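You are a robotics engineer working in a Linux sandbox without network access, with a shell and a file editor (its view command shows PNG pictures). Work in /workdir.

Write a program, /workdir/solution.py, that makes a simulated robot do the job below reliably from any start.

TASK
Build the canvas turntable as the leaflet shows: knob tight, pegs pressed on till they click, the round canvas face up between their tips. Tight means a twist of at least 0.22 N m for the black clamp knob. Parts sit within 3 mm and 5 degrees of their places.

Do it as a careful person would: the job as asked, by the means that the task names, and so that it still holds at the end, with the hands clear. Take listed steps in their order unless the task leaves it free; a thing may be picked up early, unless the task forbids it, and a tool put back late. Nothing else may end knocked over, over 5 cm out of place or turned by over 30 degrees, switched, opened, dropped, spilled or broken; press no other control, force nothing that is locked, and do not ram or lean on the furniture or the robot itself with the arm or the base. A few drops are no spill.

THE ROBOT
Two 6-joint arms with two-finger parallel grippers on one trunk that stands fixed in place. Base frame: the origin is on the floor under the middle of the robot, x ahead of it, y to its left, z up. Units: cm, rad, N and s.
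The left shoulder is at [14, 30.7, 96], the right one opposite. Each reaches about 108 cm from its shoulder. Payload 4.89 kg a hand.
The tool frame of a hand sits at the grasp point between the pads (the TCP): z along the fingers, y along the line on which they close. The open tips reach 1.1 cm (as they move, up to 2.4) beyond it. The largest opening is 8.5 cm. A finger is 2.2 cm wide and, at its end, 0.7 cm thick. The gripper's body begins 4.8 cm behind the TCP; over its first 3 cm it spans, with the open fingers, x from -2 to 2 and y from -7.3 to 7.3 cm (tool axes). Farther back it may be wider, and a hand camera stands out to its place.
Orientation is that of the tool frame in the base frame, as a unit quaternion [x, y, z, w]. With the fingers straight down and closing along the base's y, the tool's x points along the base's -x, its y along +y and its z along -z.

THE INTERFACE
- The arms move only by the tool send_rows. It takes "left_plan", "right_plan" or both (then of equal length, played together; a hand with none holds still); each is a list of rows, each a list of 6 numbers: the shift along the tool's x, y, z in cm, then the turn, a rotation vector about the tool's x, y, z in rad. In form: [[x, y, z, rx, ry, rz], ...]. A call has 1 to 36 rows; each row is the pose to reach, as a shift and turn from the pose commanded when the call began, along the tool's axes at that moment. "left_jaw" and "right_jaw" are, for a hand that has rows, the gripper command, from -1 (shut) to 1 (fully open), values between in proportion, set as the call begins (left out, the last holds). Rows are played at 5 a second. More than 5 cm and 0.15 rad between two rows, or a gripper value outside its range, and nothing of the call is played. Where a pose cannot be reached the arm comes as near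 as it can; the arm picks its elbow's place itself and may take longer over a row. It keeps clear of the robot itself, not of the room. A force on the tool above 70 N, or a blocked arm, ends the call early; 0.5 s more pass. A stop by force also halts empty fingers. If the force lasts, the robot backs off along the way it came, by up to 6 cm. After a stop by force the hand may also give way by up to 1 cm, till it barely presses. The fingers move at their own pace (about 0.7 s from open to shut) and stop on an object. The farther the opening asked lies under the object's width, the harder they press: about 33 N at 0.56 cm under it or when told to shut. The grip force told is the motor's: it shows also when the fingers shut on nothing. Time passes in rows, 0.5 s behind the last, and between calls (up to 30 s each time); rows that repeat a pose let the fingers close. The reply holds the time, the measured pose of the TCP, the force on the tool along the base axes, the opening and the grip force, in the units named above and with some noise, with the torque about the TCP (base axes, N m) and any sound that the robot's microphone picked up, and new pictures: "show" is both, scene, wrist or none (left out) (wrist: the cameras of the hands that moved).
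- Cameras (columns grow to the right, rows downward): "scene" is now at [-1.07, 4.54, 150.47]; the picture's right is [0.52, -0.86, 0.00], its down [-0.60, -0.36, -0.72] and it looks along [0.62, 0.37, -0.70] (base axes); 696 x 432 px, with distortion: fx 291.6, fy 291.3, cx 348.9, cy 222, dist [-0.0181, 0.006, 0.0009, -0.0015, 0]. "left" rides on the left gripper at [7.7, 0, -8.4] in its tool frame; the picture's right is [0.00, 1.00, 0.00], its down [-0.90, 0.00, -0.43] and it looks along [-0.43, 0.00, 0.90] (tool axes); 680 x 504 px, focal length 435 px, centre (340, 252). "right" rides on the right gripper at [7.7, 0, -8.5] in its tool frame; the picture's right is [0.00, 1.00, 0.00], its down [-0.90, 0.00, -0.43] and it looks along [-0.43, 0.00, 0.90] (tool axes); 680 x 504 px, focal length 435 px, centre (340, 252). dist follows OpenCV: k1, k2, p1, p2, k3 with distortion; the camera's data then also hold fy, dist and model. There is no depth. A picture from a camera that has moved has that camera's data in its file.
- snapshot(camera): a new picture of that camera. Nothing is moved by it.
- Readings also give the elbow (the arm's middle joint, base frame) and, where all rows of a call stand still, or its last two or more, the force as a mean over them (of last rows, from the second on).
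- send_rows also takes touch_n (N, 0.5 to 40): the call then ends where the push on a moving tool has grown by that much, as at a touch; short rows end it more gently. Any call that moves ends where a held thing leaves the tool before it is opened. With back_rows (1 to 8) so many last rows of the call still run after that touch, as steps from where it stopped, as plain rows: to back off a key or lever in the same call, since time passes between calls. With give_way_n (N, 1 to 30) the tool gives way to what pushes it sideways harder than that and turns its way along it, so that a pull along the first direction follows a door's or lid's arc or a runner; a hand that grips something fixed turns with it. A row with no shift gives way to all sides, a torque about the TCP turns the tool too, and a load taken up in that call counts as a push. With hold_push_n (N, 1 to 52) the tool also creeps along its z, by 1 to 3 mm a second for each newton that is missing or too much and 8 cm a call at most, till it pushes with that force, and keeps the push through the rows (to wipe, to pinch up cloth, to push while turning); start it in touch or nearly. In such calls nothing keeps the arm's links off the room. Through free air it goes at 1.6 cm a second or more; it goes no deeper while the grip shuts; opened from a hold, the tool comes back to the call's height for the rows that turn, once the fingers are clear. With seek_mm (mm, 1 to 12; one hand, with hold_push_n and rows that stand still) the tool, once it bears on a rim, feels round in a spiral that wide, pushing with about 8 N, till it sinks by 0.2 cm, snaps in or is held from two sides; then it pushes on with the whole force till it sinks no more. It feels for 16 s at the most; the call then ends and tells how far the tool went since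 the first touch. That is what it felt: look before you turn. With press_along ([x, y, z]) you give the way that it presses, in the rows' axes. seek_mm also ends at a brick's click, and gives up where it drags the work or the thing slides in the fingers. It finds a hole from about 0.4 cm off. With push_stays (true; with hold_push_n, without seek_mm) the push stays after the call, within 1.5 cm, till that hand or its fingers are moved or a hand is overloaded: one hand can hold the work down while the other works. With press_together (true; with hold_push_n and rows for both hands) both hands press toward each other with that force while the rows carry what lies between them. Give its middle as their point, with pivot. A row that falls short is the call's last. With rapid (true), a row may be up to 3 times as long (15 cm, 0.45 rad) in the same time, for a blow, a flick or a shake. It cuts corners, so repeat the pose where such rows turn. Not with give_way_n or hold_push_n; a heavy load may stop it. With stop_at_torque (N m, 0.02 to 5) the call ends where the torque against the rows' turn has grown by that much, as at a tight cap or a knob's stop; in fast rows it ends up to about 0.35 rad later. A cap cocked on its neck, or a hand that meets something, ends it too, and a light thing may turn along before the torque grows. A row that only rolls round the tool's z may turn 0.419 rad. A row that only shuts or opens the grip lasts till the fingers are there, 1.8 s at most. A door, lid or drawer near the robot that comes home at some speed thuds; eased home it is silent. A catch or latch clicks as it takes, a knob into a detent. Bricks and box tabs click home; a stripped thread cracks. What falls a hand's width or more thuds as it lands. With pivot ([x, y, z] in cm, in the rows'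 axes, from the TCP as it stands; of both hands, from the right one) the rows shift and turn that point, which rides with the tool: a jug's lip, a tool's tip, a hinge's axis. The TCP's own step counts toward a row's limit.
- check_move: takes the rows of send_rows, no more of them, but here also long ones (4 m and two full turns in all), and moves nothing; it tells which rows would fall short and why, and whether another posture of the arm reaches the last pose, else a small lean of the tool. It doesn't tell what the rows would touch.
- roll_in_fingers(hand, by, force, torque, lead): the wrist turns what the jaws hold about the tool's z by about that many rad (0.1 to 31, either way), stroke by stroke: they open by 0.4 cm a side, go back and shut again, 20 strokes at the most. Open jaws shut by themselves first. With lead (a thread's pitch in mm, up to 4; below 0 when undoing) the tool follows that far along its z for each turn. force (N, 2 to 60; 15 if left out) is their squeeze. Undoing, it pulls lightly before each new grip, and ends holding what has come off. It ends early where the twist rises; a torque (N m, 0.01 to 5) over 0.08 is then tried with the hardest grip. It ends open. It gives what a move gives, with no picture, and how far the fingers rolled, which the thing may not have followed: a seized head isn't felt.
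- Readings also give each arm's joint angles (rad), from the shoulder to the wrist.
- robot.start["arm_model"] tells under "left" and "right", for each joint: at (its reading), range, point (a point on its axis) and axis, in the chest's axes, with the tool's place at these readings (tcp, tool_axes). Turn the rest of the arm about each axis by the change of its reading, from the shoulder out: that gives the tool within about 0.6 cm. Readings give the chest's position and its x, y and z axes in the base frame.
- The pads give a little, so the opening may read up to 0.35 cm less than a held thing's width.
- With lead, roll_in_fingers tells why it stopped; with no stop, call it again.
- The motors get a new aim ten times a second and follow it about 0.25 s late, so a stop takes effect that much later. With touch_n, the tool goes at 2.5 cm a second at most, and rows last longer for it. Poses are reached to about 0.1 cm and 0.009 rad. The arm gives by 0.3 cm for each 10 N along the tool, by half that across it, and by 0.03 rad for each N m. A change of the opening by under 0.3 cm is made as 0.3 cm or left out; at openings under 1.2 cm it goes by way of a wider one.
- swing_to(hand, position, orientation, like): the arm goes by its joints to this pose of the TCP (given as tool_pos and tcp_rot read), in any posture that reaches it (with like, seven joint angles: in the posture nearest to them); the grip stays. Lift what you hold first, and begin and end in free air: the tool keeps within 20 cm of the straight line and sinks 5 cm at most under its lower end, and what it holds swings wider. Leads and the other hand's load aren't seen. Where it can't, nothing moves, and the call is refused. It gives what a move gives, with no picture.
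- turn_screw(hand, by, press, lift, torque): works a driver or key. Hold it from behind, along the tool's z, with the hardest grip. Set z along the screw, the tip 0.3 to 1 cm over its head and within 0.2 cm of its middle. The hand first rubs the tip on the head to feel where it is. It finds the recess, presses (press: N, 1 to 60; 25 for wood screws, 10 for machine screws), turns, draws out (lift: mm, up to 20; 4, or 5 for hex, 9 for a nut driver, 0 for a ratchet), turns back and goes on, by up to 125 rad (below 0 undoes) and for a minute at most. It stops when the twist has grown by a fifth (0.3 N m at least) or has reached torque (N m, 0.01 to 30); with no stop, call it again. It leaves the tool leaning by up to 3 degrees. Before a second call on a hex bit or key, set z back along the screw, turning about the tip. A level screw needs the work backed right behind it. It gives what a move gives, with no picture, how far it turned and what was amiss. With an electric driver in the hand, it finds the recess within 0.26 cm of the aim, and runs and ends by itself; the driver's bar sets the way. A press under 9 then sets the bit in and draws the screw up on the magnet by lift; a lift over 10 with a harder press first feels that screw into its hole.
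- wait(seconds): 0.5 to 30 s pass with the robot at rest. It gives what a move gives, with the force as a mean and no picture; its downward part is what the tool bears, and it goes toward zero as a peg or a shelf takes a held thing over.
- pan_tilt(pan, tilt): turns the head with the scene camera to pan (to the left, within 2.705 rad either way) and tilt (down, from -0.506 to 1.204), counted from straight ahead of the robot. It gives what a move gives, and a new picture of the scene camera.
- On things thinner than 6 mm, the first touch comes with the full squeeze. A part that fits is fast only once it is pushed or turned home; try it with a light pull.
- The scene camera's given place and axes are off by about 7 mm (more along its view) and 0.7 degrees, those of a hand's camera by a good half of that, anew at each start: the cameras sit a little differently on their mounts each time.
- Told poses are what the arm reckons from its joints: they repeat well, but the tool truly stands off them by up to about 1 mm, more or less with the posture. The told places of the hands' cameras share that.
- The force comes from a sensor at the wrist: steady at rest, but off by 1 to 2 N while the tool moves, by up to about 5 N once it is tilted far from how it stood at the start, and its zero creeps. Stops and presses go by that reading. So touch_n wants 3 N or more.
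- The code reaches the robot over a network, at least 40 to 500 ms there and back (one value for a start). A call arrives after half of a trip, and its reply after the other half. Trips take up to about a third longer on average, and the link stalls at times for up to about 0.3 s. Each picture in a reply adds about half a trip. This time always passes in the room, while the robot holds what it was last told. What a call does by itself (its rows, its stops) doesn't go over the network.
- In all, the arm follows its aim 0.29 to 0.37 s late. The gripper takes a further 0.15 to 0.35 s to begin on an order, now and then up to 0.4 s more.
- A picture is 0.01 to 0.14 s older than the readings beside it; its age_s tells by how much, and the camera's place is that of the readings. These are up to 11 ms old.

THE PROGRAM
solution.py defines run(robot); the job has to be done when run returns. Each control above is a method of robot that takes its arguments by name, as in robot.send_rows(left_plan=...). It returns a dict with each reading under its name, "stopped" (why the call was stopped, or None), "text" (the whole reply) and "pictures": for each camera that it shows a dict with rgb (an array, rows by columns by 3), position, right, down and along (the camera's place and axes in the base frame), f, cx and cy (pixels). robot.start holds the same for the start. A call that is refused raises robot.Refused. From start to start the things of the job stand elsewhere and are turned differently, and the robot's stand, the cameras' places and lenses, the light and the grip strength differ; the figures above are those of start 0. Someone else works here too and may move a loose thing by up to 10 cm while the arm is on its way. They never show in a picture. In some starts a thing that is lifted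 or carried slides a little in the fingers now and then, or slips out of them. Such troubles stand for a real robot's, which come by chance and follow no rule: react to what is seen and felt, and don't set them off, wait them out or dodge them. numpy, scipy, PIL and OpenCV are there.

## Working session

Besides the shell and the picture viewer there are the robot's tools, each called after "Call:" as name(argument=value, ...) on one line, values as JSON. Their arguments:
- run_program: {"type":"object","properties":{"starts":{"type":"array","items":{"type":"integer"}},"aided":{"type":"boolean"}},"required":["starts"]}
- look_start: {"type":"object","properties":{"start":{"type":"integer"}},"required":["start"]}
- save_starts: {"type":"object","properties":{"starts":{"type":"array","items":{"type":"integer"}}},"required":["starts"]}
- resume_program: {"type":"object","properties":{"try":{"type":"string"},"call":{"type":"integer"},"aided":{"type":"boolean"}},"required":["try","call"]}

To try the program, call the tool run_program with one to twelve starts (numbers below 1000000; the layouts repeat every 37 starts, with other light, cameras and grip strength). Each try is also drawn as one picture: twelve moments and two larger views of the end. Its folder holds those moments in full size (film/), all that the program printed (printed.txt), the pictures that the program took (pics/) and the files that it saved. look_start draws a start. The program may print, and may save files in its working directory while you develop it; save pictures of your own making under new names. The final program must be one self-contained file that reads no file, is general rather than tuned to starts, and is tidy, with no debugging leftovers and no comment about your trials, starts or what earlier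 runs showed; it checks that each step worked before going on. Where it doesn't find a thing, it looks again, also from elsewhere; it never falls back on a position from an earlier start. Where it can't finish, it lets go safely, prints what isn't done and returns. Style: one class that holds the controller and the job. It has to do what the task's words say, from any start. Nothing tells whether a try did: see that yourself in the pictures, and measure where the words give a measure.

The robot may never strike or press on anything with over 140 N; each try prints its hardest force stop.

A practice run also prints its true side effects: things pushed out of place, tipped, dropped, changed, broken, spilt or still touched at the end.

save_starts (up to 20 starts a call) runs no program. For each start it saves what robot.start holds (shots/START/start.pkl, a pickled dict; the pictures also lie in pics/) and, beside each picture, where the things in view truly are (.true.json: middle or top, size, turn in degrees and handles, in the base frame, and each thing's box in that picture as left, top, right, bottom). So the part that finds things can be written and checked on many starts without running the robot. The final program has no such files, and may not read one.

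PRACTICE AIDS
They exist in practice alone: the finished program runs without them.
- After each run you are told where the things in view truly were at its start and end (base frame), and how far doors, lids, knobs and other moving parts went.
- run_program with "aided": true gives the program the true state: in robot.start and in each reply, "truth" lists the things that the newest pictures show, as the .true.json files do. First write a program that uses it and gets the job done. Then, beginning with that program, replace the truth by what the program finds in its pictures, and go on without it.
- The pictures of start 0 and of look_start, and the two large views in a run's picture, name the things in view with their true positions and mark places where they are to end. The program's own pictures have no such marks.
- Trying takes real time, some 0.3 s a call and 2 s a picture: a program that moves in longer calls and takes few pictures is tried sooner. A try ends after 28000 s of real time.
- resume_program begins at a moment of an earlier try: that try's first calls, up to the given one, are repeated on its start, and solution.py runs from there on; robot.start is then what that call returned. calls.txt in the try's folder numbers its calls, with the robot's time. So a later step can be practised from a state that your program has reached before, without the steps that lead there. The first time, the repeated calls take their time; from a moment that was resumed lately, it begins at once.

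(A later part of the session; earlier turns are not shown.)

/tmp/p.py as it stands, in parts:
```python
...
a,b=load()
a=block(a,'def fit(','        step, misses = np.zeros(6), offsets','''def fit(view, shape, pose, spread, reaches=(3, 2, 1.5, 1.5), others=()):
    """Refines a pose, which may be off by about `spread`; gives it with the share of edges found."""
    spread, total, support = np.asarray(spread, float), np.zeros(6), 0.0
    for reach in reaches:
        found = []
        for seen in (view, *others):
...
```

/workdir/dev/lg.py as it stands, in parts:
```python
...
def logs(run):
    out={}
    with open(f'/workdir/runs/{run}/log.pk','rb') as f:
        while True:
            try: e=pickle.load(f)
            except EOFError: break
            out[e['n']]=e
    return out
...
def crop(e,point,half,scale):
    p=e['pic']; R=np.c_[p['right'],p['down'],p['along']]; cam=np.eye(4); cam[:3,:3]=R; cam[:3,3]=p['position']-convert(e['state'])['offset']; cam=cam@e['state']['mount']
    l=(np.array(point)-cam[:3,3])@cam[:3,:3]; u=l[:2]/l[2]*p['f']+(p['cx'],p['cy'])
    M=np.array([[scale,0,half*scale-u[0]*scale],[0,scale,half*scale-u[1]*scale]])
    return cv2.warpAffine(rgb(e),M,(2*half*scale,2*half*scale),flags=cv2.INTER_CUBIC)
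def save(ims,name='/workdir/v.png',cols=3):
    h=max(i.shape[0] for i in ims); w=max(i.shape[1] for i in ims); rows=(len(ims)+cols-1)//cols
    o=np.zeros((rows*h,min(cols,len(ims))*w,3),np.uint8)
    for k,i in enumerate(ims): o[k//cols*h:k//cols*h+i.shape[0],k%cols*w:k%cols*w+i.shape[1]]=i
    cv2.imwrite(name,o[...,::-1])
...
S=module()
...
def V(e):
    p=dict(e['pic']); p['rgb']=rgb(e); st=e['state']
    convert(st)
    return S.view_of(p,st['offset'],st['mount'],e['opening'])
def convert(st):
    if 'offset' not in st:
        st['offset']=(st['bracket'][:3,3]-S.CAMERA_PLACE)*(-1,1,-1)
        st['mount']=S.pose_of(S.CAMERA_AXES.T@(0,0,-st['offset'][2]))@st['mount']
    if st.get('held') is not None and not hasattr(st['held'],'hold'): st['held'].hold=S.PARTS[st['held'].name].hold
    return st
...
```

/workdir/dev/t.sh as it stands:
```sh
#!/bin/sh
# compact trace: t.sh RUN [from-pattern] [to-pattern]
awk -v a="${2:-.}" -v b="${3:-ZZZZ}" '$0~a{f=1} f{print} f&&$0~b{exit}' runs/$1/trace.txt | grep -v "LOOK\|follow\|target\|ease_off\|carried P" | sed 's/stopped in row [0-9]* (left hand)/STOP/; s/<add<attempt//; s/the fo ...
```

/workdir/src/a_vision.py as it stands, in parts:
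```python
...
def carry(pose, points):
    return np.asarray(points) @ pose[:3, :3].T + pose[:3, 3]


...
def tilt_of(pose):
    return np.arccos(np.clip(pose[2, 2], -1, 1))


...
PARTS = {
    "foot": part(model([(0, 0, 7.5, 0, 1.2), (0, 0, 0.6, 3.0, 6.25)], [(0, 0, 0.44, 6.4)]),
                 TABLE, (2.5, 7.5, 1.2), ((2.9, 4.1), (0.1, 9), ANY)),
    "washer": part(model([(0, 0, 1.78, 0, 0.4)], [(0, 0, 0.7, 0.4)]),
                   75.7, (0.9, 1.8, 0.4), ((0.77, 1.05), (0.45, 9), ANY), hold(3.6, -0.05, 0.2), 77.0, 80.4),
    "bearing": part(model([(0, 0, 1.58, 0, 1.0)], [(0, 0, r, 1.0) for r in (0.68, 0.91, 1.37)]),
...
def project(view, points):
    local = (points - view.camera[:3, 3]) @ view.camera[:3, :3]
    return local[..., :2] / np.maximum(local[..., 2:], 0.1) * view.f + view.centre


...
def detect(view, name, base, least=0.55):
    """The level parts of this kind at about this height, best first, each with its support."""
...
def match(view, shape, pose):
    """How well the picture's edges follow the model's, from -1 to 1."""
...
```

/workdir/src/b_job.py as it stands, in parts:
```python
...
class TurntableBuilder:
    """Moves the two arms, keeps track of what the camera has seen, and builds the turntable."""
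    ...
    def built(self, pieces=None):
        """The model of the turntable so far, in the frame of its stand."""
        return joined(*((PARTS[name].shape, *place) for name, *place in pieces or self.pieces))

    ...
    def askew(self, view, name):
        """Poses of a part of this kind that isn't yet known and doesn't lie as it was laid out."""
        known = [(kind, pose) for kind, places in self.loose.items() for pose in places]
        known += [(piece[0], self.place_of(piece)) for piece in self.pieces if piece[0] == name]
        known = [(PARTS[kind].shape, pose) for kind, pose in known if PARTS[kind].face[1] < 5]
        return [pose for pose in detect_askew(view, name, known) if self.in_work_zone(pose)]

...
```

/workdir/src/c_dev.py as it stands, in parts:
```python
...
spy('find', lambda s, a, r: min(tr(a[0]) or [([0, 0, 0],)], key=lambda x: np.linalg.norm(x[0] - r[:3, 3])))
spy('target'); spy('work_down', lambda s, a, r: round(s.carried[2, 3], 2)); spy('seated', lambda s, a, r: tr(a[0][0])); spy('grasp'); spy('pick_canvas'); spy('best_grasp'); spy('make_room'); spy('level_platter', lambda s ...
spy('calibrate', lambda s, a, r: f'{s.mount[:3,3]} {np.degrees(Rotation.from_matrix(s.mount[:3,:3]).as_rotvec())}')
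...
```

```bash
cd /workdir && dev/t.sh 025_start57 . 'peg@405' | cut -c1-180 | grep -v "^#[0-9]* travel<\(look_at\|seated\|overlook\)" | head -150
```

```text
#275  n0 {'seconds': 0.5} l[52.93, 59.15, 85.43] F[-0.1, 0.1, 0.3] Mz0.0 w0.0
#290 travel<find<grasp n11 {'left_jaw': -0.11} l[54.55, 60.0, 85.46] F[0.2, -0.3, 0.4] Mz0.02 w3.83
#292 travel<settled<find n17  l[51.21, 57.44, 84.73] F[-0.4, -0.5, 0.2] Mz0.02 w3.83
    find (peg) -> P[51.39 57.18 75.27] yaw-129.6 tilt89.9  ([52.9, 59.1, 75.2], -38.0, 90)
    best_grasp (peg P[51.39 57.18 75.27] yaw-129.6 tilt89.9) -> (P[52.44 59.35 76.52] yaw141.5 tilt28.6 0.25)  
#294 travel<grasp<add n13 {'left_jaw': 0.41} l[51.09, 60.4, 79.62] F[-0.7, -0.5, 1.4] Mz0.1 w6.04
#296 move<grasp<add n9 {'touch_n': 5} l[52.35, 59.54, 76.66] F[-0.8, -0.6, 1.5] Mz0.11 w6.04
#297 set_opening<grasp<add n1 {'left_jaw': -1.0} l[52.34, 59.54, 76.67] F[-0.6, -0.8, 1.8] Mz0.1 w4.68
    grasp (peg) -> True  
#298 move n6  l[50.85, 60.68, 80.16] F[-0.2, -0.9, 0.8] Mz0.08 w4.68
    measure_grip (~) -> True  grip [ 0.1  -2.35  1.54] tilt [-0.2 57.3] at [49.85 58.45 78.74] true ([51.5, 60.3, 78.7], -38.0, 90)
    best_grasp (peg P[66.39 26.31 76.07] yaw-38.6 tilt89.9) -> (P[68.35 28.77 77.22] yaw-128.6 tilt55.7 2.00)  
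    best_grasp (peg P[66.8  26.06 76.07] yaw-23.6 tilt89.9) -> (P[68.06 28.94 77.22] yaw-113.6 tilt55.7 2.00)  
    best_grasp (peg P[67.27 25.93 76.07] yaw-8.6 tilt89.9) -> (P[67.74 29.04 77.22] yaw-98.6 tilt55.7 2.00)  
    best_grasp (peg P[67.75 25.92 76.07] yaw6.4 tilt89.9) -> (P[67.4  29.05 77.22] yaw-83.6 tilt55.7 1.99)  
    best_grasp (peg P[68.22 26.04 76.07] yaw21.4 tilt89.9) -> (P[67.2  28.63 77.56] yaw111.4 tilt32.8 2.00)  
    best_grasp (peg P[68.64 26.27 76.07] yaw36.4 tilt89.9) -> (P[66.78 28.8  77.22] yaw-53.6 tilt55.7 2.00)  
    best_grasp (peg P[68.99 26.61 76.07] yaw51.4 tilt89.9) -> (P[66.81 28.35 77.56] yaw141.4 tilt32.8 2.00)  
    best_grasp (peg P[69.24 27.02 76.07] yaw66.4 tilt89.9) -> (P[66.69 28.14 77.56] yaw156.4 tilt32.8 2.00)  
    best_grasp (peg P[69.37 27.49 76.07] yaw81.4 tilt89.9) -> (P[66.62 27.9  77.56] yaw171.4 tilt32.8 2.00)  
    best_grasp (peg P[69.38 27.97 76.07] yaw96.4 tilt89.9) -> (P[66.61 27.66 77.56] yaw-173.6 tilt32.8 2.00)  
    best_grasp (peg P[69.26 28.44 76.07] yaw111.4 tilt89.9) -> (P[66.67 27.42 77.56] yaw-158.6 tilt32.8 2.00)  
    best_grasp (peg P[69.03 28.86 76.07] yaw126.4 tilt89.9) -> (P[66.79 27.21 77.56] yaw-143.6 tilt32.8 2.00)  
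    best_grasp (peg P[68.7  29.21 76.07] yaw141.4 tilt89.9) -> (P[66.73 26.75 77.22] yaw51.4 tilt55.7 2.00)  
    best_grasp (peg P[68.28 29.46 76.07] yaw156.4 tilt89.9) -> (P[67.02 26.58 77.22] yaw66.4 tilt55.7 2.00)  
    best_grasp (peg P[67.82 29.59 76.07] yaw171.4 tilt89.9) -> (P[67.35 26.48 77.22] yaw81.4 tilt55.7 2.00)  
    best_grasp (peg P[67.33 29.6  76.07] yaw-173.6 tilt89.9) -> (P[67.68 26.48 77.22] yaw96.4 tilt55.7 2.00)  
    best_grasp (peg P[66.87 29.48 76.07] yaw-158.6 tilt89.9) -> (P[67.88 26.89 77.56] yaw-68.6 tilt32.8 2.00)  
    best_grasp (peg P[66.44 29.25 76.07] yaw-143.6 tilt89.9) -> (P[68.09 27.01 77.56] yaw-53.6 tilt32.8 1.42)  
    best_grasp (peg P[66.1  28.91 76.07] yaw-128.6 tilt89.9) -> (P[68.44 27.39 78.04] yaw-48.1 tilt35.7 2.00)  
    best_grasp (peg P[65.85 28.5  76.07] yaw-113.6 tilt89.9) -> (P[68.73 27.24 77.22] yaw156.4 tilt55.7 0.73)  
    best_grasp (peg P[65.71 28.04 76.07] yaw-98.6 tilt89.9) -> (P[68.82 27.56 77.22] yaw171.4 tilt55.7 2.00)  
    best_grasp (peg P[65.7  27.55 76.07] yaw-83.6 tilt89.9) -> (P[68.83 27.9  77.22] yaw-173.6 tilt55.7 1.80)  
    best_grasp (peg P[65.82 27.08 76.07] yaw-68.6 tilt89.9) -> (P[68.75 28.23 77.22] yaw-158.6 tilt55.7 1.54)  
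    best_grasp (peg P[66.05 26.66 76.07] yaw-53.6 tilt89.9) -> (P[68.59 28.53 77.22] yaw-143.6 tilt55.7 1.83)  
    best_grasp (peg P[73.71 18.34 76.04] yaw-38.6 tilt89.9) -> (P[75.67 20.79 77.22] yaw-128.6 tilt55.7 0.32)  
    best_grasp (peg P[74.12 18.09 76.04] yaw-23.6 tilt89.9) -> (P[75.38 20.97 77.22] yaw-113.6 tilt55.7 0.88)  
    best_grasp (peg P[74.59 17.95 76.04] yaw-8.6 tilt89.9) -> (P[75.06 21.06 77.22] yaw-98.6 tilt55.7 1.86)  
    best_grasp (peg P[75.07 17.94 76.04] yaw6.4 tilt89.9) -> (P[74.76 20.71 77.56] yaw96.4 tilt32.8 2.00)  
    best_grasp (peg P[75.54 18.06 76.04] yaw21.4 tilt89.9) -> (P[74.52 20.65 77.56] yaw111.4 tilt32.8 2.00)  
    best_grasp (peg P[75.96 18.29 76.04] yaw36.4 tilt89.9) -> (P[74.31 20.54 77.56] yaw126.4 tilt32.8 2.00)  
    best_grasp (peg P[76.31 18.63 76.04] yaw51.4 tilt89.9) -> (P[74.13 20.37 77.56] yaw141.4 tilt32.8 2.00)  
    best_grasp (peg P[76.56 19.04 76.04] yaw66.4 tilt89.9) -> (P[74.01 20.16 77.56] yaw156.4 tilt32.8 2.00)  
    best_grasp (peg P[76.69 19.51 76.04] yaw81.4 tilt89.9) -> (P[73.94 19.92 77.56] yaw171.4 tilt32.8 2.00)  
    best_grasp (peg P[76.7  19.99 76.04] yaw96.4 tilt89.9) -> (P[73.93 19.68 77.56] yaw-173.6 tilt32.8 1.74)  
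    best_grasp (peg P[76.58 20.46 76.04] yaw111.4 tilt89.9) -> (P[73.99 19.44 77.56] yaw-158.6 tilt32.8 1.38)  
    best_grasp (peg P[76.35 20.88 76.04] yaw126.4 tilt89.9) -> (P[74.11 19.23 77.56] yaw-143.6 tilt32.8 1.16)  
    best_grasp (peg P[76.01 21.23 76.04] yaw141.4 tilt89.9) -> (P[74.15 18.9  77.44] yaw-128.6 tilt44.2 0.58)  
    best_grasp (peg P[75.6  21.48 76.04] yaw156.4 tilt89.9) -> (P[74.19 18.84 77.93] yaw-99.5 tilt46.2 0.92)  
    best_grasp (peg P[75.14 21.61 76.04] yaw171.4 tilt89.9) -> (P[74.45 18.9  78.04] yaw-89.2 tilt35.7 1.30)  
    best_grasp (peg P[74.65 21.62 76.04] yaw-173.6 tilt89.9) -> (P[74.69 18.82 78.04] yaw-74.2 tilt35.7 0.67)  
    best_grasp (peg P[74.19 21.5  76.04] yaw-158.6 tilt89.9) -> (P[74.95 19.55 77.34] yaw111.4 tilt0.0 2.00)  
    best_grasp (peg P[73.76 21.27 76.04] yaw-143.6 tilt89.9) -> (P[75.01 19.58 77.34] yaw126.4 tilt0.0 2.00)  
    best_grasp (peg P[73.41 20.93 76.04] yaw-128.6 tilt89.9) -> (P[75.06 19.62 77.34] yaw141.4 tilt0.0 2.00)  
    best_grasp (peg P[73.17 20.52 76.04] yaw-113.6 tilt89.9) -> (P[75.09 19.68 77.34] yaw156.4 tilt0.0 2.00)  
    best_grasp (peg P[73.03 20.06 76.04] yaw-98.6 tilt89.9) -> (P[75.11 19.74 77.34] yaw171.4 tilt0.0 1.75)  
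    best_grasp (peg P[73.02 19.57 76.04] yaw-83.6 tilt89.9) -> (P[75.36 19.84 77.15] yaw96.4 tilt0.0 2.00)  
    best_grasp (peg P[73.14 19.11 76.04] yaw-68.6 tilt89.9) -> (P[76.   20.42 77.71] yaw-179.4 tilt57.0 0.63)  
    best_grasp (peg P[73.37 18.68 76.04] yaw-53.6 tilt89.9) -> (P[75.9  20.55 77.22] yaw-143.6 tilt55.7 0.72)  
    best_grasp (peg P[70.05 22.31 76.06] yaw-38.6 tilt89.9) -> (P[72.01 24.77 77.22] yaw-128.6 tilt55.7 0.88)  
    best_grasp (peg P[70.47 22.07 76.06] yaw-23.6 tilt89.9) -> (P[71.72 24.95 77.22] yaw-113.6 tilt55.7 2.00)  
    best_grasp (peg P[70.93 21.93 76.06] yaw-8.6 tilt89.9) -> (P[71.4  25.04 77.22] yaw-98.6 tilt55.7 2.00)  
    best_grasp (peg P[71.41 21.92 76.06] yaw6.4 tilt89.9) -> (P[71.06 25.05 77.22] yaw-83.6 tilt55.7 2.00)  
    best_grasp (peg P[71.88 22.04 76.06] yaw21.4 tilt89.9) -> (P[70.74 24.97 77.22] yaw-68.6 tilt55.7 2.00)  
    best_grasp (peg P[72.3  22.27 76.06] yaw36.4 tilt89.9) -> (P[70.65 24.51 77.56] yaw126.4 tilt32.8 2.00)  
    best_grasp (peg P[72.65 22.61 76.06] yaw51.4 tilt89.9) -> (P[70.48 24.35 77.56] yaw141.4 tilt32.8 2.00)  
    best_grasp (peg P[72.9  23.02 76.06] yaw66.4 tilt89.9) -> (P[70.35 24.14 77.56] yaw156.4 tilt32.8 2.00)  
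    best_grasp (peg P[73.03 23.49 76.06] yaw81.4 tilt89.9) -> (P[70.28 23.9  77.56] yaw171.4 tilt32.8 2.00)  
    best_grasp (peg P[73.04 23.97 76.06] yaw96.4 tilt89.9) -> (P[70.28 23.66 77.56] yaw-173.6 tilt32.8 2.00)  
    best_grasp (peg P[72.93 24.44 76.06] yaw111.4 tilt89.9) -> (P[70.33 23.42 77.56] yaw-158.6 tilt32.8 2.00)  
    best_grasp (peg P[72.69 24.86 76.06] yaw126.4 tilt89.9) -> (P[70.45 23.21 77.56] yaw-143.6 tilt32.8 2.00)  
    best_grasp (peg P[72.36 25.21 76.06] yaw141.4 tilt89.9) -> (P[70.4  22.75 77.22] yaw51.4 tilt55.7 2.00)  
    best_grasp (peg P[71.94 25.46 76.06] yaw156.4 tilt89.9) -> (P[70.68 22.58 77.22] yaw66.4 tilt55.7 2.00)  
    best_grasp (peg P[71.48 25.59 76.06] yaw171.4 tilt89.9) -> (P[71.06 22.84 77.56] yaw-98.6 tilt32.8 2.00)  
    best_grasp (peg P[71.   25.6  76.06] yaw-173.6 tilt89.9) -> (P[71.31 22.83 77.56] yaw-83.6 tilt32.8 2.00)  
    best_grasp (peg P[70.53 25.48 76.06] yaw-158.6 tilt89.9) -> (P[71.54 22.89 77.56] yaw-68.6 tilt32.8 1.88)  
    best_grasp (peg P[70.1  25.25 76.06] yaw-143.6 tilt89.9) -> (P[71.76 23.01 77.56] yaw-53.6 tilt32.8 0.53)  
    best_grasp (peg P[69.76 24.91 76.06] yaw-128.6 tilt89.9) -> (P[72.1  23.39 78.04] yaw-48.1 tilt35.7 1.44)  
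    best_grasp (peg P[69.51 24.5  76.06] yaw-113.6 tilt89.9) -> (P[71.43 23.66 77.34] yaw156.4 tilt0.0 2.00)  
    best_grasp (peg P[69.37 24.04 76.06] yaw-98.6 tilt89.9) -> (P[72.51 23.75 77.71] yaw150.6 tilt57.0 0.61)  
    best_grasp (peg P[69.37 23.55 76.06] yaw-83.6 tilt89.9) -> (P[72.49 23.9  77.22] yaw-173.6 tilt55.7 1.58)  
    best_grasp (peg P[69.48 23.08 76.06] yaw-68.6 tilt89.9) -> (P[72.41 24.23 77.22] yaw-158.6 tilt55.7 0.72)  
    best_grasp (peg P[69.72 22.66 76.06] yaw-53.6 tilt89.9) -> (P[72.25 24.53 77.22] yaw-143.6 tilt55.7 0.32)  
    best_grasp (peg P[71.3  32.05 76.09] yaw-38.6 tilt89.9) -> (P[73.04 34.23 77.56] yaw51.4 tilt32.8 0.17)  
    best_grasp (peg P[71.71 31.8  76.09] yaw-23.6 tilt89.9) -> (P[72.58 34.46 78.04] yaw56.9 tilt35.7 2.00)  
    best_grasp (peg P[72.18 31.67 76.09] yaw-8.6 tilt89.9) -> (P[72.65 34.78 77.22] yaw-98.6 tilt55.7 1.20)  
    best_grasp (peg P[72.66 31.66 76.09] yaw6.4 tilt89.9) -> (P[72.31 34.78 77.22] yaw-83.6 tilt55.7 0.83)  
    best_grasp (peg P[73.13 31.78 76.09] yaw21.4 tilt89.9) -> (P[72.04 34.55 77.44] yaw111.4 tilt44.2 0.66)  
    best_grasp (peg P[73.55 32.01 76.09] yaw36.4 tilt89.9) -> (P[71.9  34.25 77.56] yaw126.4 tilt32.8 1.63)  
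    best_grasp (peg P[73.9  32.34 76.09] yaw51.4 tilt89.9) -> (P[71.72 34.08 77.56] yaw141.4 tilt32.8 2.00)  
    best_grasp (peg P[74.15 32.76 76.09] yaw66.4 tilt89.9) -> (P[71.6  33.87 77.56] yaw156.4 tilt32.8 2.00)  
    best_grasp (peg P[74.28 33.22 76.09] yaw81.4 tilt89.9) -> (P[71.53 33.64 77.56] yaw171.4 tilt32.8 2.00)  
    best_grasp (peg P[74.29 33.71 76.09] yaw96.4 tilt89.9) -> (P[71.52 33.4  77.56] yaw-173.6 tilt32.8 2.00)  
    best_grasp (peg P[74.17 34.17 76.09] yaw111.4 tilt89.9) -> (P[71.58 33.16 77.56] yaw-158.6 tilt32.8 2.00)  
    best_grasp (peg P[73.94 34.6  76.09] yaw126.4 tilt89.9) -> (P[71.7  32.95 77.56] yaw-143.6 tilt32.8 2.00)  
    best_grasp (peg P[73.61 34.94 76.09] yaw141.4 tilt89.9) -> (P[71.87 32.77 77.56] yaw-128.6 tilt32.8 2.00)  
    best_grasp (peg P[73.19 35.19 76.09] yaw156.4 tilt89.9) -> (P[71.93 32.31 77.22] yaw66.4 tilt55.7 2.00)  
    best_grasp (peg P[72.73 35.33 76.09] yaw171.4 tilt89.9) -> (P[72.26 32.22 77.22] yaw81.4 tilt55.7 2.00)  
    best_grasp (peg P[72.24 35.34 76.09] yaw-173.6 tilt89.9) -> (P[72.59 32.21 77.22] yaw96.4 tilt55.7 2.00)  
    best_grasp (peg P[71.78 35.22 76.09] yaw-158.6 tilt89.9) -> (P[72.92 32.29 77.22] yaw111.4 tilt55.7 1.11)  
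    best_grasp (peg P[71.35 34.99 76.09] yaw-143.6 tilt89.9) -> (P[72.78 32.58 78.04] yaw-44.2 tilt35.7 2.00)  
    best_grasp (peg P[71.01 34.65 76.09] yaw-128.6 tilt89.9) -> (P[72.65 33.34 77.35] yaw141.4 tilt0.0 2.00)  
    best_grasp (peg P[70.76 34.24 76.09] yaw-113.6 tilt89.9) -> (P[72.68 33.4  77.35] yaw156.4 tilt0.0 2.00)  
    best_grasp (peg P[70.62 33.77 76.09] yaw-98.6 tilt89.9) -> (P[72.7  33.46 77.35] yaw171.4 tilt0.0 2.00)  
    best_grasp (peg P[70.61 33.29 76.09] yaw-83.6 tilt89.9) -> (P[72.7  33.52 77.35] yaw-173.6 tilt0.0 2.00)  
    best_grasp (peg P[70.73 32.82 76.09] yaw-68.6 tilt89.9) -> (P[72.69 33.59 77.35] yaw-158.6 tilt0.0 2.00)  
    best_grasp (peg P[70.96 32.4  76.09] yaw-53.6 tilt89.9) -> (P[72.65 33.64 77.35] yaw-143.6 tilt0.0 2.00)  
    best_grasp (peg P[76.57 26.3  76.01] yaw-38.6 tilt89.9) -> (P[77.88 27.94 77.34] yaw-128.6 tilt0.0 2.00)  
    best_grasp (peg P[76.99 26.05 76.01] yaw-23.6 tilt89.9) -> (P[77.83 27.97 77.34] yaw-113.6 tilt0.0 1.69)  
    best_grasp (peg P[77.45 25.91 76.01] yaw-8.6 tilt89.9) -> (P[77.6  28.71 78.04] yaw71.9 tilt35.7 0.36)  
    best_grasp (peg P[77.93 25.91 76.01] yaw6.4 tilt89.9) -> (P[77.35 28.64 78.04] yaw86.9 tilt35.7 0.36)  
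    best_grasp (peg P[78.4  26.02 76.01] yaw21.4 tilt89.9) -> (P[76.89 28.42 78.32] yaw93.6 tilt43.3 1.84)  
    best_grasp (peg P[78.83 26.26 76.01] yaw36.4 tilt89.9) -> (P[76.95 28.33 78.04] yaw116.9 tilt35.7 1.63)  
    best_grasp (peg P[79.17 26.59 76.01] yaw51.4 tilt89.9) -> (P[76.84 28.45 77.44] yaw141.4 tilt44.2 0.66)  
    best_grasp (peg P[79.42 27.   76.01] yaw66.4 tilt89.9) -> (P[76.87 28.12 77.56] yaw156.4 tilt32.8 1.79)  
    best_grasp (peg P[79.56 27.47 76.01] yaw81.4 tilt89.9) -> (P[76.8  27.89 77.56] yaw171.4 tilt32.8 2.00)  
    best_grasp (peg P[79.56 27.95 76.01] yaw96.4 tilt89.9) -> (P[76.8  27.64 77.56] yaw-173.6 tilt32.8 2.00)  
    best_grasp (peg P[79.45 28.42 76.01] yaw111.4 tilt89.9) -> (P[76.86 27.41 77.56] yaw-158.6 tilt32.8 2.00)  
    best_grasp (peg P[79.21 28.84 76.01] yaw126.4 tilt89.9) -> (P[76.97 27.19 77.56] yaw-143.6 tilt32.8 2.00)  
    best_grasp (peg P[78.88 29.19 76.01] yaw141.4 tilt89.9) -> (P[76.92 26.73 77.22] yaw51.4 tilt55.7 2.00)  
    best_grasp (peg P[78.46 29.44 76.01] yaw156.4 tilt89.9) -> (P[77.21 26.56 77.22] yaw66.4 tilt55.7 2.00)  
    best_grasp (peg P[78.   29.57 76.01] yaw171.4 tilt89.9) -> (P[77.35 26.49 77.71] yaw102.1 tilt57.0 2.00)  
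    best_grasp (peg P[77.52 29.58 76.01] yaw-173.6 tilt89.9) -> (P[77.83 26.82 77.56] yaw-83.6 tilt32.8 0.41)  
    best_grasp (peg P[77.05 29.47 76.01] yaw-158.6 tilt89.9) -> (P[78.06 26.87 77.56] yaw-68.6 tilt32.8 0.91)  
    best_grasp (peg P[76.63 29.23 76.01] yaw-143.6 tilt89.9) -> (P[78.39 26.83 77.44] yaw-53.6 tilt44.2 0.38)  
    best_grasp (peg P[76.28 28.9  76.01] yaw-128.6 tilt89.9) -> (P[78.12 27.43 77.12] yaw-128.6 tilt0.0 2.00)  
    best_grasp (peg P[76.03 28.48 76.01] yaw-113.6 tilt89.9) -> (P[78.18 27.54 77.12] yaw-113.6 tilt0.0 1.94)  
    best_grasp (peg P[75.9  28.02 76.01] yaw-98.6 tilt89.9) -> (P[77.37 27.79 77.58] yaw171.4 tilt28.6 2.00)  
    best_grasp (peg P[75.89 27.54 76.01] yaw-83.6 tilt89.9) -> (P[77.97 27.77 77.34] yaw-173.6 tilt0.0 1.54)  
    best_grasp (peg P[76.   27.07 76.01] yaw-68.6 tilt89.9) -> (P[77.96 27.83 77.34] yaw-158.6 tilt0.0 2.00)  
    best_grasp (peg P[76.24 26.64 76.01] yaw-53.6 tilt89.9) -> (P[77.93 27.89 77.34] yaw-143.6 tilt0.0 2.00)  
    best_grasp (peg P[82.44 19.9  76.03] yaw-38.6 tilt89.9) -> (P[83.75 21.54 77.34] yaw-128.6 tilt0.0 1.95)  
    best_grasp (peg P[82.85 19.65 76.03] yaw-23.6 tilt89.9) -> (P[83.69 21.58 77.34] yaw-113.6 tilt0.0 1.98)  
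    best_grasp (peg P[83.32 19.52 76.03] yaw-8.6 tilt89.9) -> (P[83.63 21.6  77.34] yaw81.4 tilt0.0 2.00)  
    best_grasp (peg P[83.8  19.51 76.03] yaw6.4 tilt89.9) -> (P[83.56 21.6  77.34] yaw96.4 tilt0.0 2.00)  
    best_grasp (peg P[84.27 19.63 76.03] yaw21.4 tilt89.9) -> (P[83.   22.12 78.04] yaw101.9 tilt35.7 0.35)  
    best_grasp (peg P[84.69 19.86 76.03] yaw36.4 tilt89.9) -> (P[82.82 21.94 78.04] yaw116.9 tilt35.7 1.29)  
    best_grasp (peg P[85.04 20.2  76.03] yaw51.4 tilt89.9) -> (P[82.69 21.72 78.04] yaw131.9 tilt35.7 1.78)  
    best_grasp (peg P[85.29 20.61 76.03] yaw66.4 tilt89.9) -> (P[82.74 21.73 77.56] yaw156.4 tilt32.8 1.51)  
    best_grasp (peg P[85.42 21.07 76.03] yaw81.4 tilt89.9) -> (P[82.67 21.49 77.56] yaw171.4 tilt32.8 1.13)  
    best_grasp (peg P[85.43 21.56 76.03] yaw96.4 tilt89.9) -> (P[82.66 21.25 77.56] yaw-173.6 tilt32.8 1.17)  
    best_grasp (peg P[85.31 22.03 76.03] yaw111.4 tilt89.9) -> (P[82.72 21.01 77.56] yaw-158.6 tilt32.8 2.00)  
    best_grasp (peg P[85.08 22.45 76.03] yaw126.4 tilt89.9) -> (P[82.84 20.8  77.56] yaw-143.6 tilt32.8 2.00)  
    best_grasp (peg P[84.74 22.8  76.03] yaw141.4 tilt89.9) -> (P[83.01 20.62 77.56] yaw-128.6 tilt32.8 1.43)  
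    best_grasp (peg P[84.33 23.05 76.03] yaw156.4 tilt89.9) -> (P[83.21 20.5  77.56] yaw-113.6 tilt32.8 0.44)  
    best_grasp (peg P[83.86 23.18 76.03] yaw171.4 tilt89.9) -> (P[83.55 21.1  77.34] yaw81.4 tilt0.0 2.00)  
    best_grasp (peg P[83.38 23.19 76.03] yaw-173.6 tilt89.9) -> (P[83.62 21.1  77.34] yaw96.4 tilt0.0 2.00)  
    best_grasp (peg P[82.91 23.07 76.03] yaw-158.6 tilt89.9) -> (P[83.68 21.12 77.34] yaw111.4 tilt0.0 2.00)  
    best_grasp (peg P[82.49 22.84 76.03] yaw-143.6 tilt89.9) -> (P[83.74 21.15 77.34] yaw126.4 tilt0.0 2.00)  
    best_grasp (peg P[82.14 22.5  76.03] yaw-128.6 tilt89.9) -> (P[83.78 21.19 77.34] yaw141.4 tilt0.0 1.58)  
```

```bash
cd /workdir && sed -i "s/ spy('best_grasp');//" src/c_dev.py && dev/t.sh 025_start57 '^#298' 'peg@405' | grep -v "best_grasp" | cut -c1-175 | grep -v "^#[0-9]* travel<\(look_at\|seated\|overlook\)\|measure_grip\|thread" | head -80; dev/t.sh 025_start57 . '^#290' | cut -c1-150 | head -12
```

```text
#298 move n6  l[50.85, 60.68, 80.16] F[-0.2, -0.9, 0.8] Mz0.08 w4.68
#300 travel<set_down<add n26  l[74.36, 20.4, 80.64] F[-0.6, -0.5, 1.4] Mz0.08 w4.68
#301 move<set_down<add n14 {'touch_n': 4} l[74.31, 20.37, 77.52] F[-0.5, -0.1, 2.7] Mz0.05 w4.68 STOP: 
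#302 set_opening<release<set_down n1 {'left_jaw': 0.44} l[74.31, 20.37, 77.52] F[-0.3, -0.3, 2.2] Mz0.06 w6.12
#303 move<set_down<add n6  l[71.98, 20.72, 81.91] F[0.0, -0.4, 1.1] Mz0.05 w6.12
    set_down () -> None  
===== peg FAILED@305
#306 travel<find<grasp n9 {'left_jaw': -0.11} l[66.15, 42.08, 84.87] F[-0.1, -0.3, 0.3] Mz0.02 w3.83
#308 travel<settled<find n18  l[62.55, 42.46, 84.13] F[-0.2, -0.2, 0.5] Mz0.05 w3.83
    find (peg) -> P[62.45 42.73 75.17] yaw86.9 tilt89.5  ([64.4, 41.3, 75.2], -129.0, 90)
#310 travel<grasp<add n31 {'left_jaw': -0.11} l[67.24, 39.01, 78.27] F[-2.4, -0.3, -2.8] Mz-0.17 w3.83
#312 move<grasp<add n9 {'touch_n': 5} l[65.01, 40.72, 76.26] F[-2.4, -0.1, -2.8] Mz-0.16 w3.83
#313 set_opening<grasp<add n1 {'left_jaw': -1.0} l[65.01, 40.72, 76.27] F[-2.4, -0.1, -2.6] Mz-0.14 w2.41
    grasp (peg) -> True  
#314 move n6  l[67.55, 38.64, 78.51] F[-3.0, 0.4, -3.2] Mz-0.15 w2.41
#316 travel<set_down<add n24  l[66.31, 27.85, 81.04] F[-0.9, -0.5, 1.8] Mz0.06 w2.41
#317 move<set_down<add n14 {'touch_n': 4} l[66.26, 27.78, 78.07] F[-0.6, -0.2, 2.5] Mz0.05 w2.41 STOP: 
#318 set_opening<release<set_down n1 {'left_jaw': -0.11} l[66.26, 27.78, 78.07] F[-0.7, -0.3, 2.4] Mz0.06 w3.83
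#319 move<set_down<add n6  l[63.43, 27.82, 82.15] F[-0.4, -0.4, 1.5] Mz0.05 w3.83
    set_down () -> None  
===== peg FAILED@321
#322 travel<find<grasp n12 {'left_jaw': -0.11} l[69.81, 27.72, 87.36] F[-0.3, -0.4, 0.6] Mz0.02 w3.83
    find (peg) -> P[67.39 27.77 74.9 ] yaw0.0 tilt0.0  ([67.5, 27.8, 77.2], -32.0, 0)
#324 travel<grasp<add n9 {'left_jaw': -0.11} l[67.43, 27.85, 81.81] F[-0.2, -0.4, 0.5] Mz0.03 w3.83
#326 move<grasp<add n10 {'touch_n': 5} l[67.4, 27.72, 78.24] F[-0.1, -0.2, 0.6] Mz0.03 w3.83
#327 set_opening<grasp<add n1 {'left_jaw': -1.0} l[67.4, 27.72, 78.25] F[-0.1, -0.2, 0.7] Mz0.02 w2.41
    grasp (peg) -> True  
#328 move n6  l[67.44, 27.78, 82.21] F[-0.2, -0.1, -0.7] Mz0.02 w2.41
#335 push<work_down<add n5 {'hold_push_n': 10} l[52.53, 58.15, 85.43] F[-6.6, 2.8, 5.8] Mz0.01 w2.41
    work_down (peg) -> True  82.08
#336 push<click_peg<add n6 {'hold_push_n': 28} l[52.47, 58.33, 84.79] F[-9.4, 3.1, 26.7] Mz-0.01 w2.41 heard: snap
#340 set_opening<release<add n1 {'left_jaw': -0.11} l[52.57, 58.1, 84.93] F[-0.4, -0.4, 0.2] Mz0.03 w3.83
    seated ((peg 8.00 8.30 2.36)) -> True  [([63.9, 61.9, 84.4], 32.0, 1), ([52.8, 58.1, 84.4], -58.0, 2), ([75.7, 20.2, 76.1], -8.0, 90), ([78.7, 15.9, 77.2], -47.0, 0)]
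===== peg@342
#343 travel<find<grasp n16 {'left_jaw': -0.11} l[80.83, 15.05, 86.69] F[-0.2, -0.6, 0.4] Mz0.04 w3.83
    find (peg) -> P[78.64 15.89 74.9 ] yaw0.0 tilt0.0  ([78.7, 15.9, 77.2], -47.0, 0)
#345 travel<grasp<add n12 {'left_jaw': -0.11} l[78.59, 15.94, 81.76] F[-0.3, -0.6, 0.6] Mz0.03 w3.83
#347 move<grasp<add n9 {'touch_n': 5} l[78.65, 15.82, 78.26] F[-0.5, -0.6, 0.5] Mz0.03 w3.83
#348 set_opening<grasp<add n1 {'left_jaw': -1.0} l[78.65, 15.82, 78.28] F[-0.5, -0.6, 0.6] Mz0.03 w2.37
    grasp (peg) -> True  
#349 move n6  l[78.64, 15.83, 82.25] F[-0.3, -0.6, -0.5] Mz0.02 w2.37
#356 push<work_down<add n5 {'hold_push_n': 10} l[56.46, 46.86, 85.47] F[-2.6, -4.9, 6.1] Mz0.04 w2.37
    work_down (peg) -> True  82.09
#357 push<click_peg<add n6 {'hold_push_n': 28} l[56.48, 46.7, 84.83] F[-6.0, -7.8, 26.6] Mz0.07 w2.37 heard: snap
#361 set_opening<release<add n1 {'left_jaw': -0.11} l[56.51, 46.87, 84.91] F[-0.3, -0.6, 0.4] Mz0.02 w3.83
    seated ((peg 8.00 8.30 3.93)) -> True  [([63.9, 61.9, 84.4], 32.0, 0), ([52.8, 58.2, 84.4], -58.0, 1), ([75.7, 20.2, 76.1], -8.0, 90), ([56.7, 47.1, 84.4], 56.0, 2)]
===== peg@363
#364 travel<find<grasp n14 {'left_jaw': -0.11} l[77.88, 19.74, 86.4] F[0.0, -0.4, 0.2] Mz0.04 w3.83
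#366 travel<find<grasp n12 {'left_jaw': -0.11} l[77.31, 20.76, 86.58] F[-0.4, -0.2, 0.0] Mz0.02 w3.83
#368 travel<find<grasp n17 {'left_jaw': -0.11} l[77.12, 18.39, 86.46] F[-0.5, -0.6, 0.1] Mz0.03 w3.83
#370 travel<settled<find n20  l[75.32, 17.21, 85.73] F[-0.4, -0.3, -0.1] Mz0.03 w3.83
    find (peg) -> P[75.27 17.94 76.  ] yaw81.2 tilt88.3  ([75.7, 20.2, 76.1], -8.0, 90)
#372 travel<grasp<add n16 {'left_jaw': -0.11} l[76.18, 23.86, 79.35] F[-2.2, -2.1, 0.4] Mz0.3 w3.83
#374 move<grasp<add n9 {'touch_n': 5} l[75.73, 21.08, 77.36] F[-2.1, -1.9, -0.1] Mz0.29 w3.83
#375 set_opening<grasp<add n1 {'left_jaw': -1.0} l[75.73, 21.09, 77.26] F[-2.2, -1.6, 0.2] Mz0.3 w2.41
    grasp (peg) -> True  
#376 move n6  l[76.17, 24.26, 79.63] F[-2.3, -2.8, -0.8] Mz0.28 w2.41
#378 travel<set_down<add n29  l[66.38, 27.72, 81.02] F[-1.0, -0.5, 1.9] Mz0.07 w2.31
#379 move<set_down<add n14 {'touch_n': 4} l[66.36, 27.81, 78.06] F[-0.9, -1.0, 1.9] Mz0.1 w2.31 STOP: 
#380 set_opening<release<set_down n1 {'left_jaw': -0.11} l[66.35, 27.81, 78.06] F[-0.8, -0.6, 2.1] Mz0.07 w3.8
#381 move<set_down<add n6  l[63.37, 27.82, 82.06] F[-0.8, -0.4, 1.7] Mz0.06 w3.8
    set_down () -> None  
===== peg FAILED@383
#384 travel<find<grasp n12 {'left_jaw': -0.11} l[69.89, 27.73, 87.49] F[-0.4, -0.4, 0.4] Mz0.03 w3.8
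    find (peg) -> P[67.5 27.8 74.9] yaw0.0 tilt0.0  ([67.6, 27.8, 77.2], -45.0, 0)
#386 travel<grasp<add n9 {'left_jaw': -0.11} l[67.55, 27.84, 81.74] F[-0.8, -0.8, 0.5] Mz0.03 w3.8
#388 move<grasp<add n10 {'touch_n': 5} l[67.61, 27.77, 78.19] F[-0.5, -1.0, 0.1] Mz0.03 w3.8
#389 set_opening<grasp<add n1 {'left_jaw': -1.0} l[67.6, 27.77, 78.2] F[-0.5, -0.9, 0.3] Mz0.03 w2.31
    grasp (peg) -> True  
#390 move n6  l[67.56, 27.76, 82.25] F[-0.4, -0.3, -0.7] Mz0.01 w2.31
#397 push<work_down<add n5 {'hold_push_n': 10} l[67.7, 50.7, 85.57] F[5.8, -3.6, 5.1] Mz0.04 w2.31
    work_down (peg) -> True  82.24
#398 push<click_peg<add n6 {'hold_push_n': 28} l[67.86, 50.64, 84.73] F[2.7, -4.6, 27.1] Mz0.06 w2.31 heard: snap
#403 set_opening<release<add n1 {'left_jaw': -0.11} l[67.72, 50.68, 85.09] F[-0.8, -0.8, -0.3] Mz0.01 w3.8
    seated ((peg 8.00 8.30 5.50)) -> True  [([63.8, 61.9, 84.4], 33.0, 0), ([52.7, 58.1, 84.4], -58.0, 1), ([67.5, 50.9, 84.4], -72.0, 1), ([56.6, 47.1, 84.4], 56.0, 1)]
===== peg@405
#275  n0 {'seconds': 0.5} l[52.93, 59.15, 85.43] F[-0.1, 0.1, 0.3] Mz0.0 w0.0
#276 travel<look_at_turntable n10  l[62.59, 54.89, 94.74] F[-0.5, -0.1, -0.2] Mz0.02 w0.0
#278 travel<look_at_turntable n3  l[62.77, 54.88, 94.72] F[-0.4, -0.1, -0.1] Mz0.02 w0.0
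#280 travel<overlook<find n9 {'left_jaw': 1.0} l[53.6, 59.72, 110.21] F[0.0, -0.7, -0.5] Mz0.0 w8.52
#282 travel<overlook<find n5 {'left_jaw': 1.0} l[44.55, 65.74, 110.07] F[0.2, -0.9, -0.3] Mz0.02 w8.52
#284 travel<overlook<find n8 {'left_jaw': 1.0} l[58.7, 49.5, 110.17] F[-0.6, -0.6, -0.1] Mz0.03 w8.52
#286 travel<overlook<find n7 {'left_jaw': 1.0} l[74.18, 37.15, 110.17] F[-0.3, -0.5, -0.4] Mz0.02 w8.52
#288 travel<overlook<find n14 {'left_jaw': 1.0} l[43.06, 71.71, 110.15] F[-0.2, -0.6, -0.3] Mz0.01 w8.52
#290 travel<find<grasp n11 {'left_jaw': -0.11} l[54.55, 60.0, 85.46] F[0.2, -0.3, 0.4] Mz0.02 w3.83
```

```bash
cd /workdir/dev && cat > c24.py <<'E'
from lg import *
import time
def B(e):
    b=S.TurntableBuilder.__new__(S.TurntableBuilder); b.__dict__.update(convert(e['state'])); return b
ims=[]
for run,ns in (('025_start57',(365,367,281,283,285)),('024_start57',(251,290,298,319))):
    L=logs(run)
    for n in ns:
        e=L[n]; b=B(e); v=V(e)
        ly=[t for t in e['truth'] if t['name'].endswith('peg') and t['tilt']>45]
        print(run,n,e['where'],[t['centre'] for t in ly],'loose',[(p[:3,3].round(1).tolist(),round(S.tilt_of(p),1)) for p in b.loose['peg']], b.to_do.count('peg'))
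        v.blockers.append((b.built(),b.stand))
        t0=time.time(); a=b.askew(v,'peg')
        print('    askew',[(S.carry(p,2.35*S.UP).round(1).tolist(),round(S.tilt_of(p),1),round(S.match(v,S.PARTS['peg'].shape,p),2)) for p in a[:3]], 'level',[(round(s,2),p[:3,3].round(1).tolist()) for h in (74,74.9) for s,p in S.detect(v,'peg',h)],round(time.time()-t0,1))
        if ly:
            t=min(ly,key=lambda t:np.linalg.norm(S.project(v,np.array(t['centre']))-v.centre))
            ims.append(crop(e,t['centre'],80,2))
save(ims,cols=5)
E
python3 c24.py
```

```text
025_start57 365 find<grasp<add [[75.7, 20.2, 76.1]] loose [([75.3, 18.0, 76.1], np.float64(1.6))] 1
    askew [] level [] 0.3
025_start57 367 find<grasp<add [[75.7, 20.2, 76.1]] loose [([75.7, 21.6, 76.3], np.float64(1.6))] 1
    askew [] level [] 0.2
025_start57 281 overlook<find<grasp [[64.4, 41.3, 75.2], [52.9, 59.1, 75.2]] loose [([78.6, 15.8, 74.7], np.float64(0.0)), ([62.5, 42.7, 74.6], np.float64(1.6))] 3
    askew [] level [] 0.3
025_start57 283 overlook<find<grasp [[64.4, 41.3, 75.2], [52.9, 59.1, 75.2]] loose [([78.6, 15.8, 74.7], np.float64(0.0)), ([62.0, 43.0, 77.7], np.float64(2.0))] 3
    askew [([52.8, 59.0, 75.4], np.float64(1.6), np.float64(0.68)), ([52.0, 58.2, 76.3], np.float64(1.6), np.float64(0.56)), ([53.5, 58.3, 76.9], np.float64(0.6), np.float64(0.54))] level [] 1.9
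025_start57 285 overlook<find<grasp [[64.4, 41.3, 75.2], [52.9, 59.1, 75.2]] loose [([78.6, 15.8, 74.7], np.float64(0.0)), ([60.9, 43.9, 79.0], np.float64(1.9))] 3
    askew [] level [] 0.3
024_start57 251 overlook<find<grasp [[64.4, 41.3, 75.2]] loose [([75.0, 19.8, 74.8], np.float64(0.0)), ([78.5, 15.8, 74.7], np.float64(0.0))] 3
    askew [([64.3, 41.2, 74.6], np.float64(1.6), np.float64(0.7)), ([63.7, 41.7, 74.0], np.float64(1.8), np.float64(0.65)), ([64.1, 41.3, 75.5], np.float64(1.5), np.float64(0.64))] level [(np.float64(0.78), [75.2, 19.2, 74.0]), (np.float64(0.73), [74.8, 19.7, 74.9])] 1.5
024_start57 290 find<grasp<add [[64.4, 41.3, 75.2], [53.1, 58.9, 75.2]] loose [([78.6, 15.8, 74.7], np.float64(0.0)), ([62.0, 43.0, 77.7], np.float64(2.0)), ([51.4, 57.2, 75.2], np.float64(1.6))] 3
    askew [] level [] 0.1
024_start57 298 find<grasp<add [[64.4, 41.3, 75.2], [53.1, 58.9, 75.2]] loose [([68.8, 58.6, 74.9], np.float64(0.0)), ([78.7, 15.4, 74.0], np.float64(0.0)), ([51.6, 56.9, 74.9], np.float64(1.6))] 3
    askew [] level [] 0.1
024_start57 319 find<grasp<add [[64.4, 41.3, 75.2], [53.1, 58.9, 75.2]] loose [([78.7, 15.8, 74.0], np.float64(0.0)), ([65.3, 40.2, 76.5], np.float64(1.9)), ([51.6, 57.0, 75.2], np.float64(1.5))] 3
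    askew [] level [] 0.1
```

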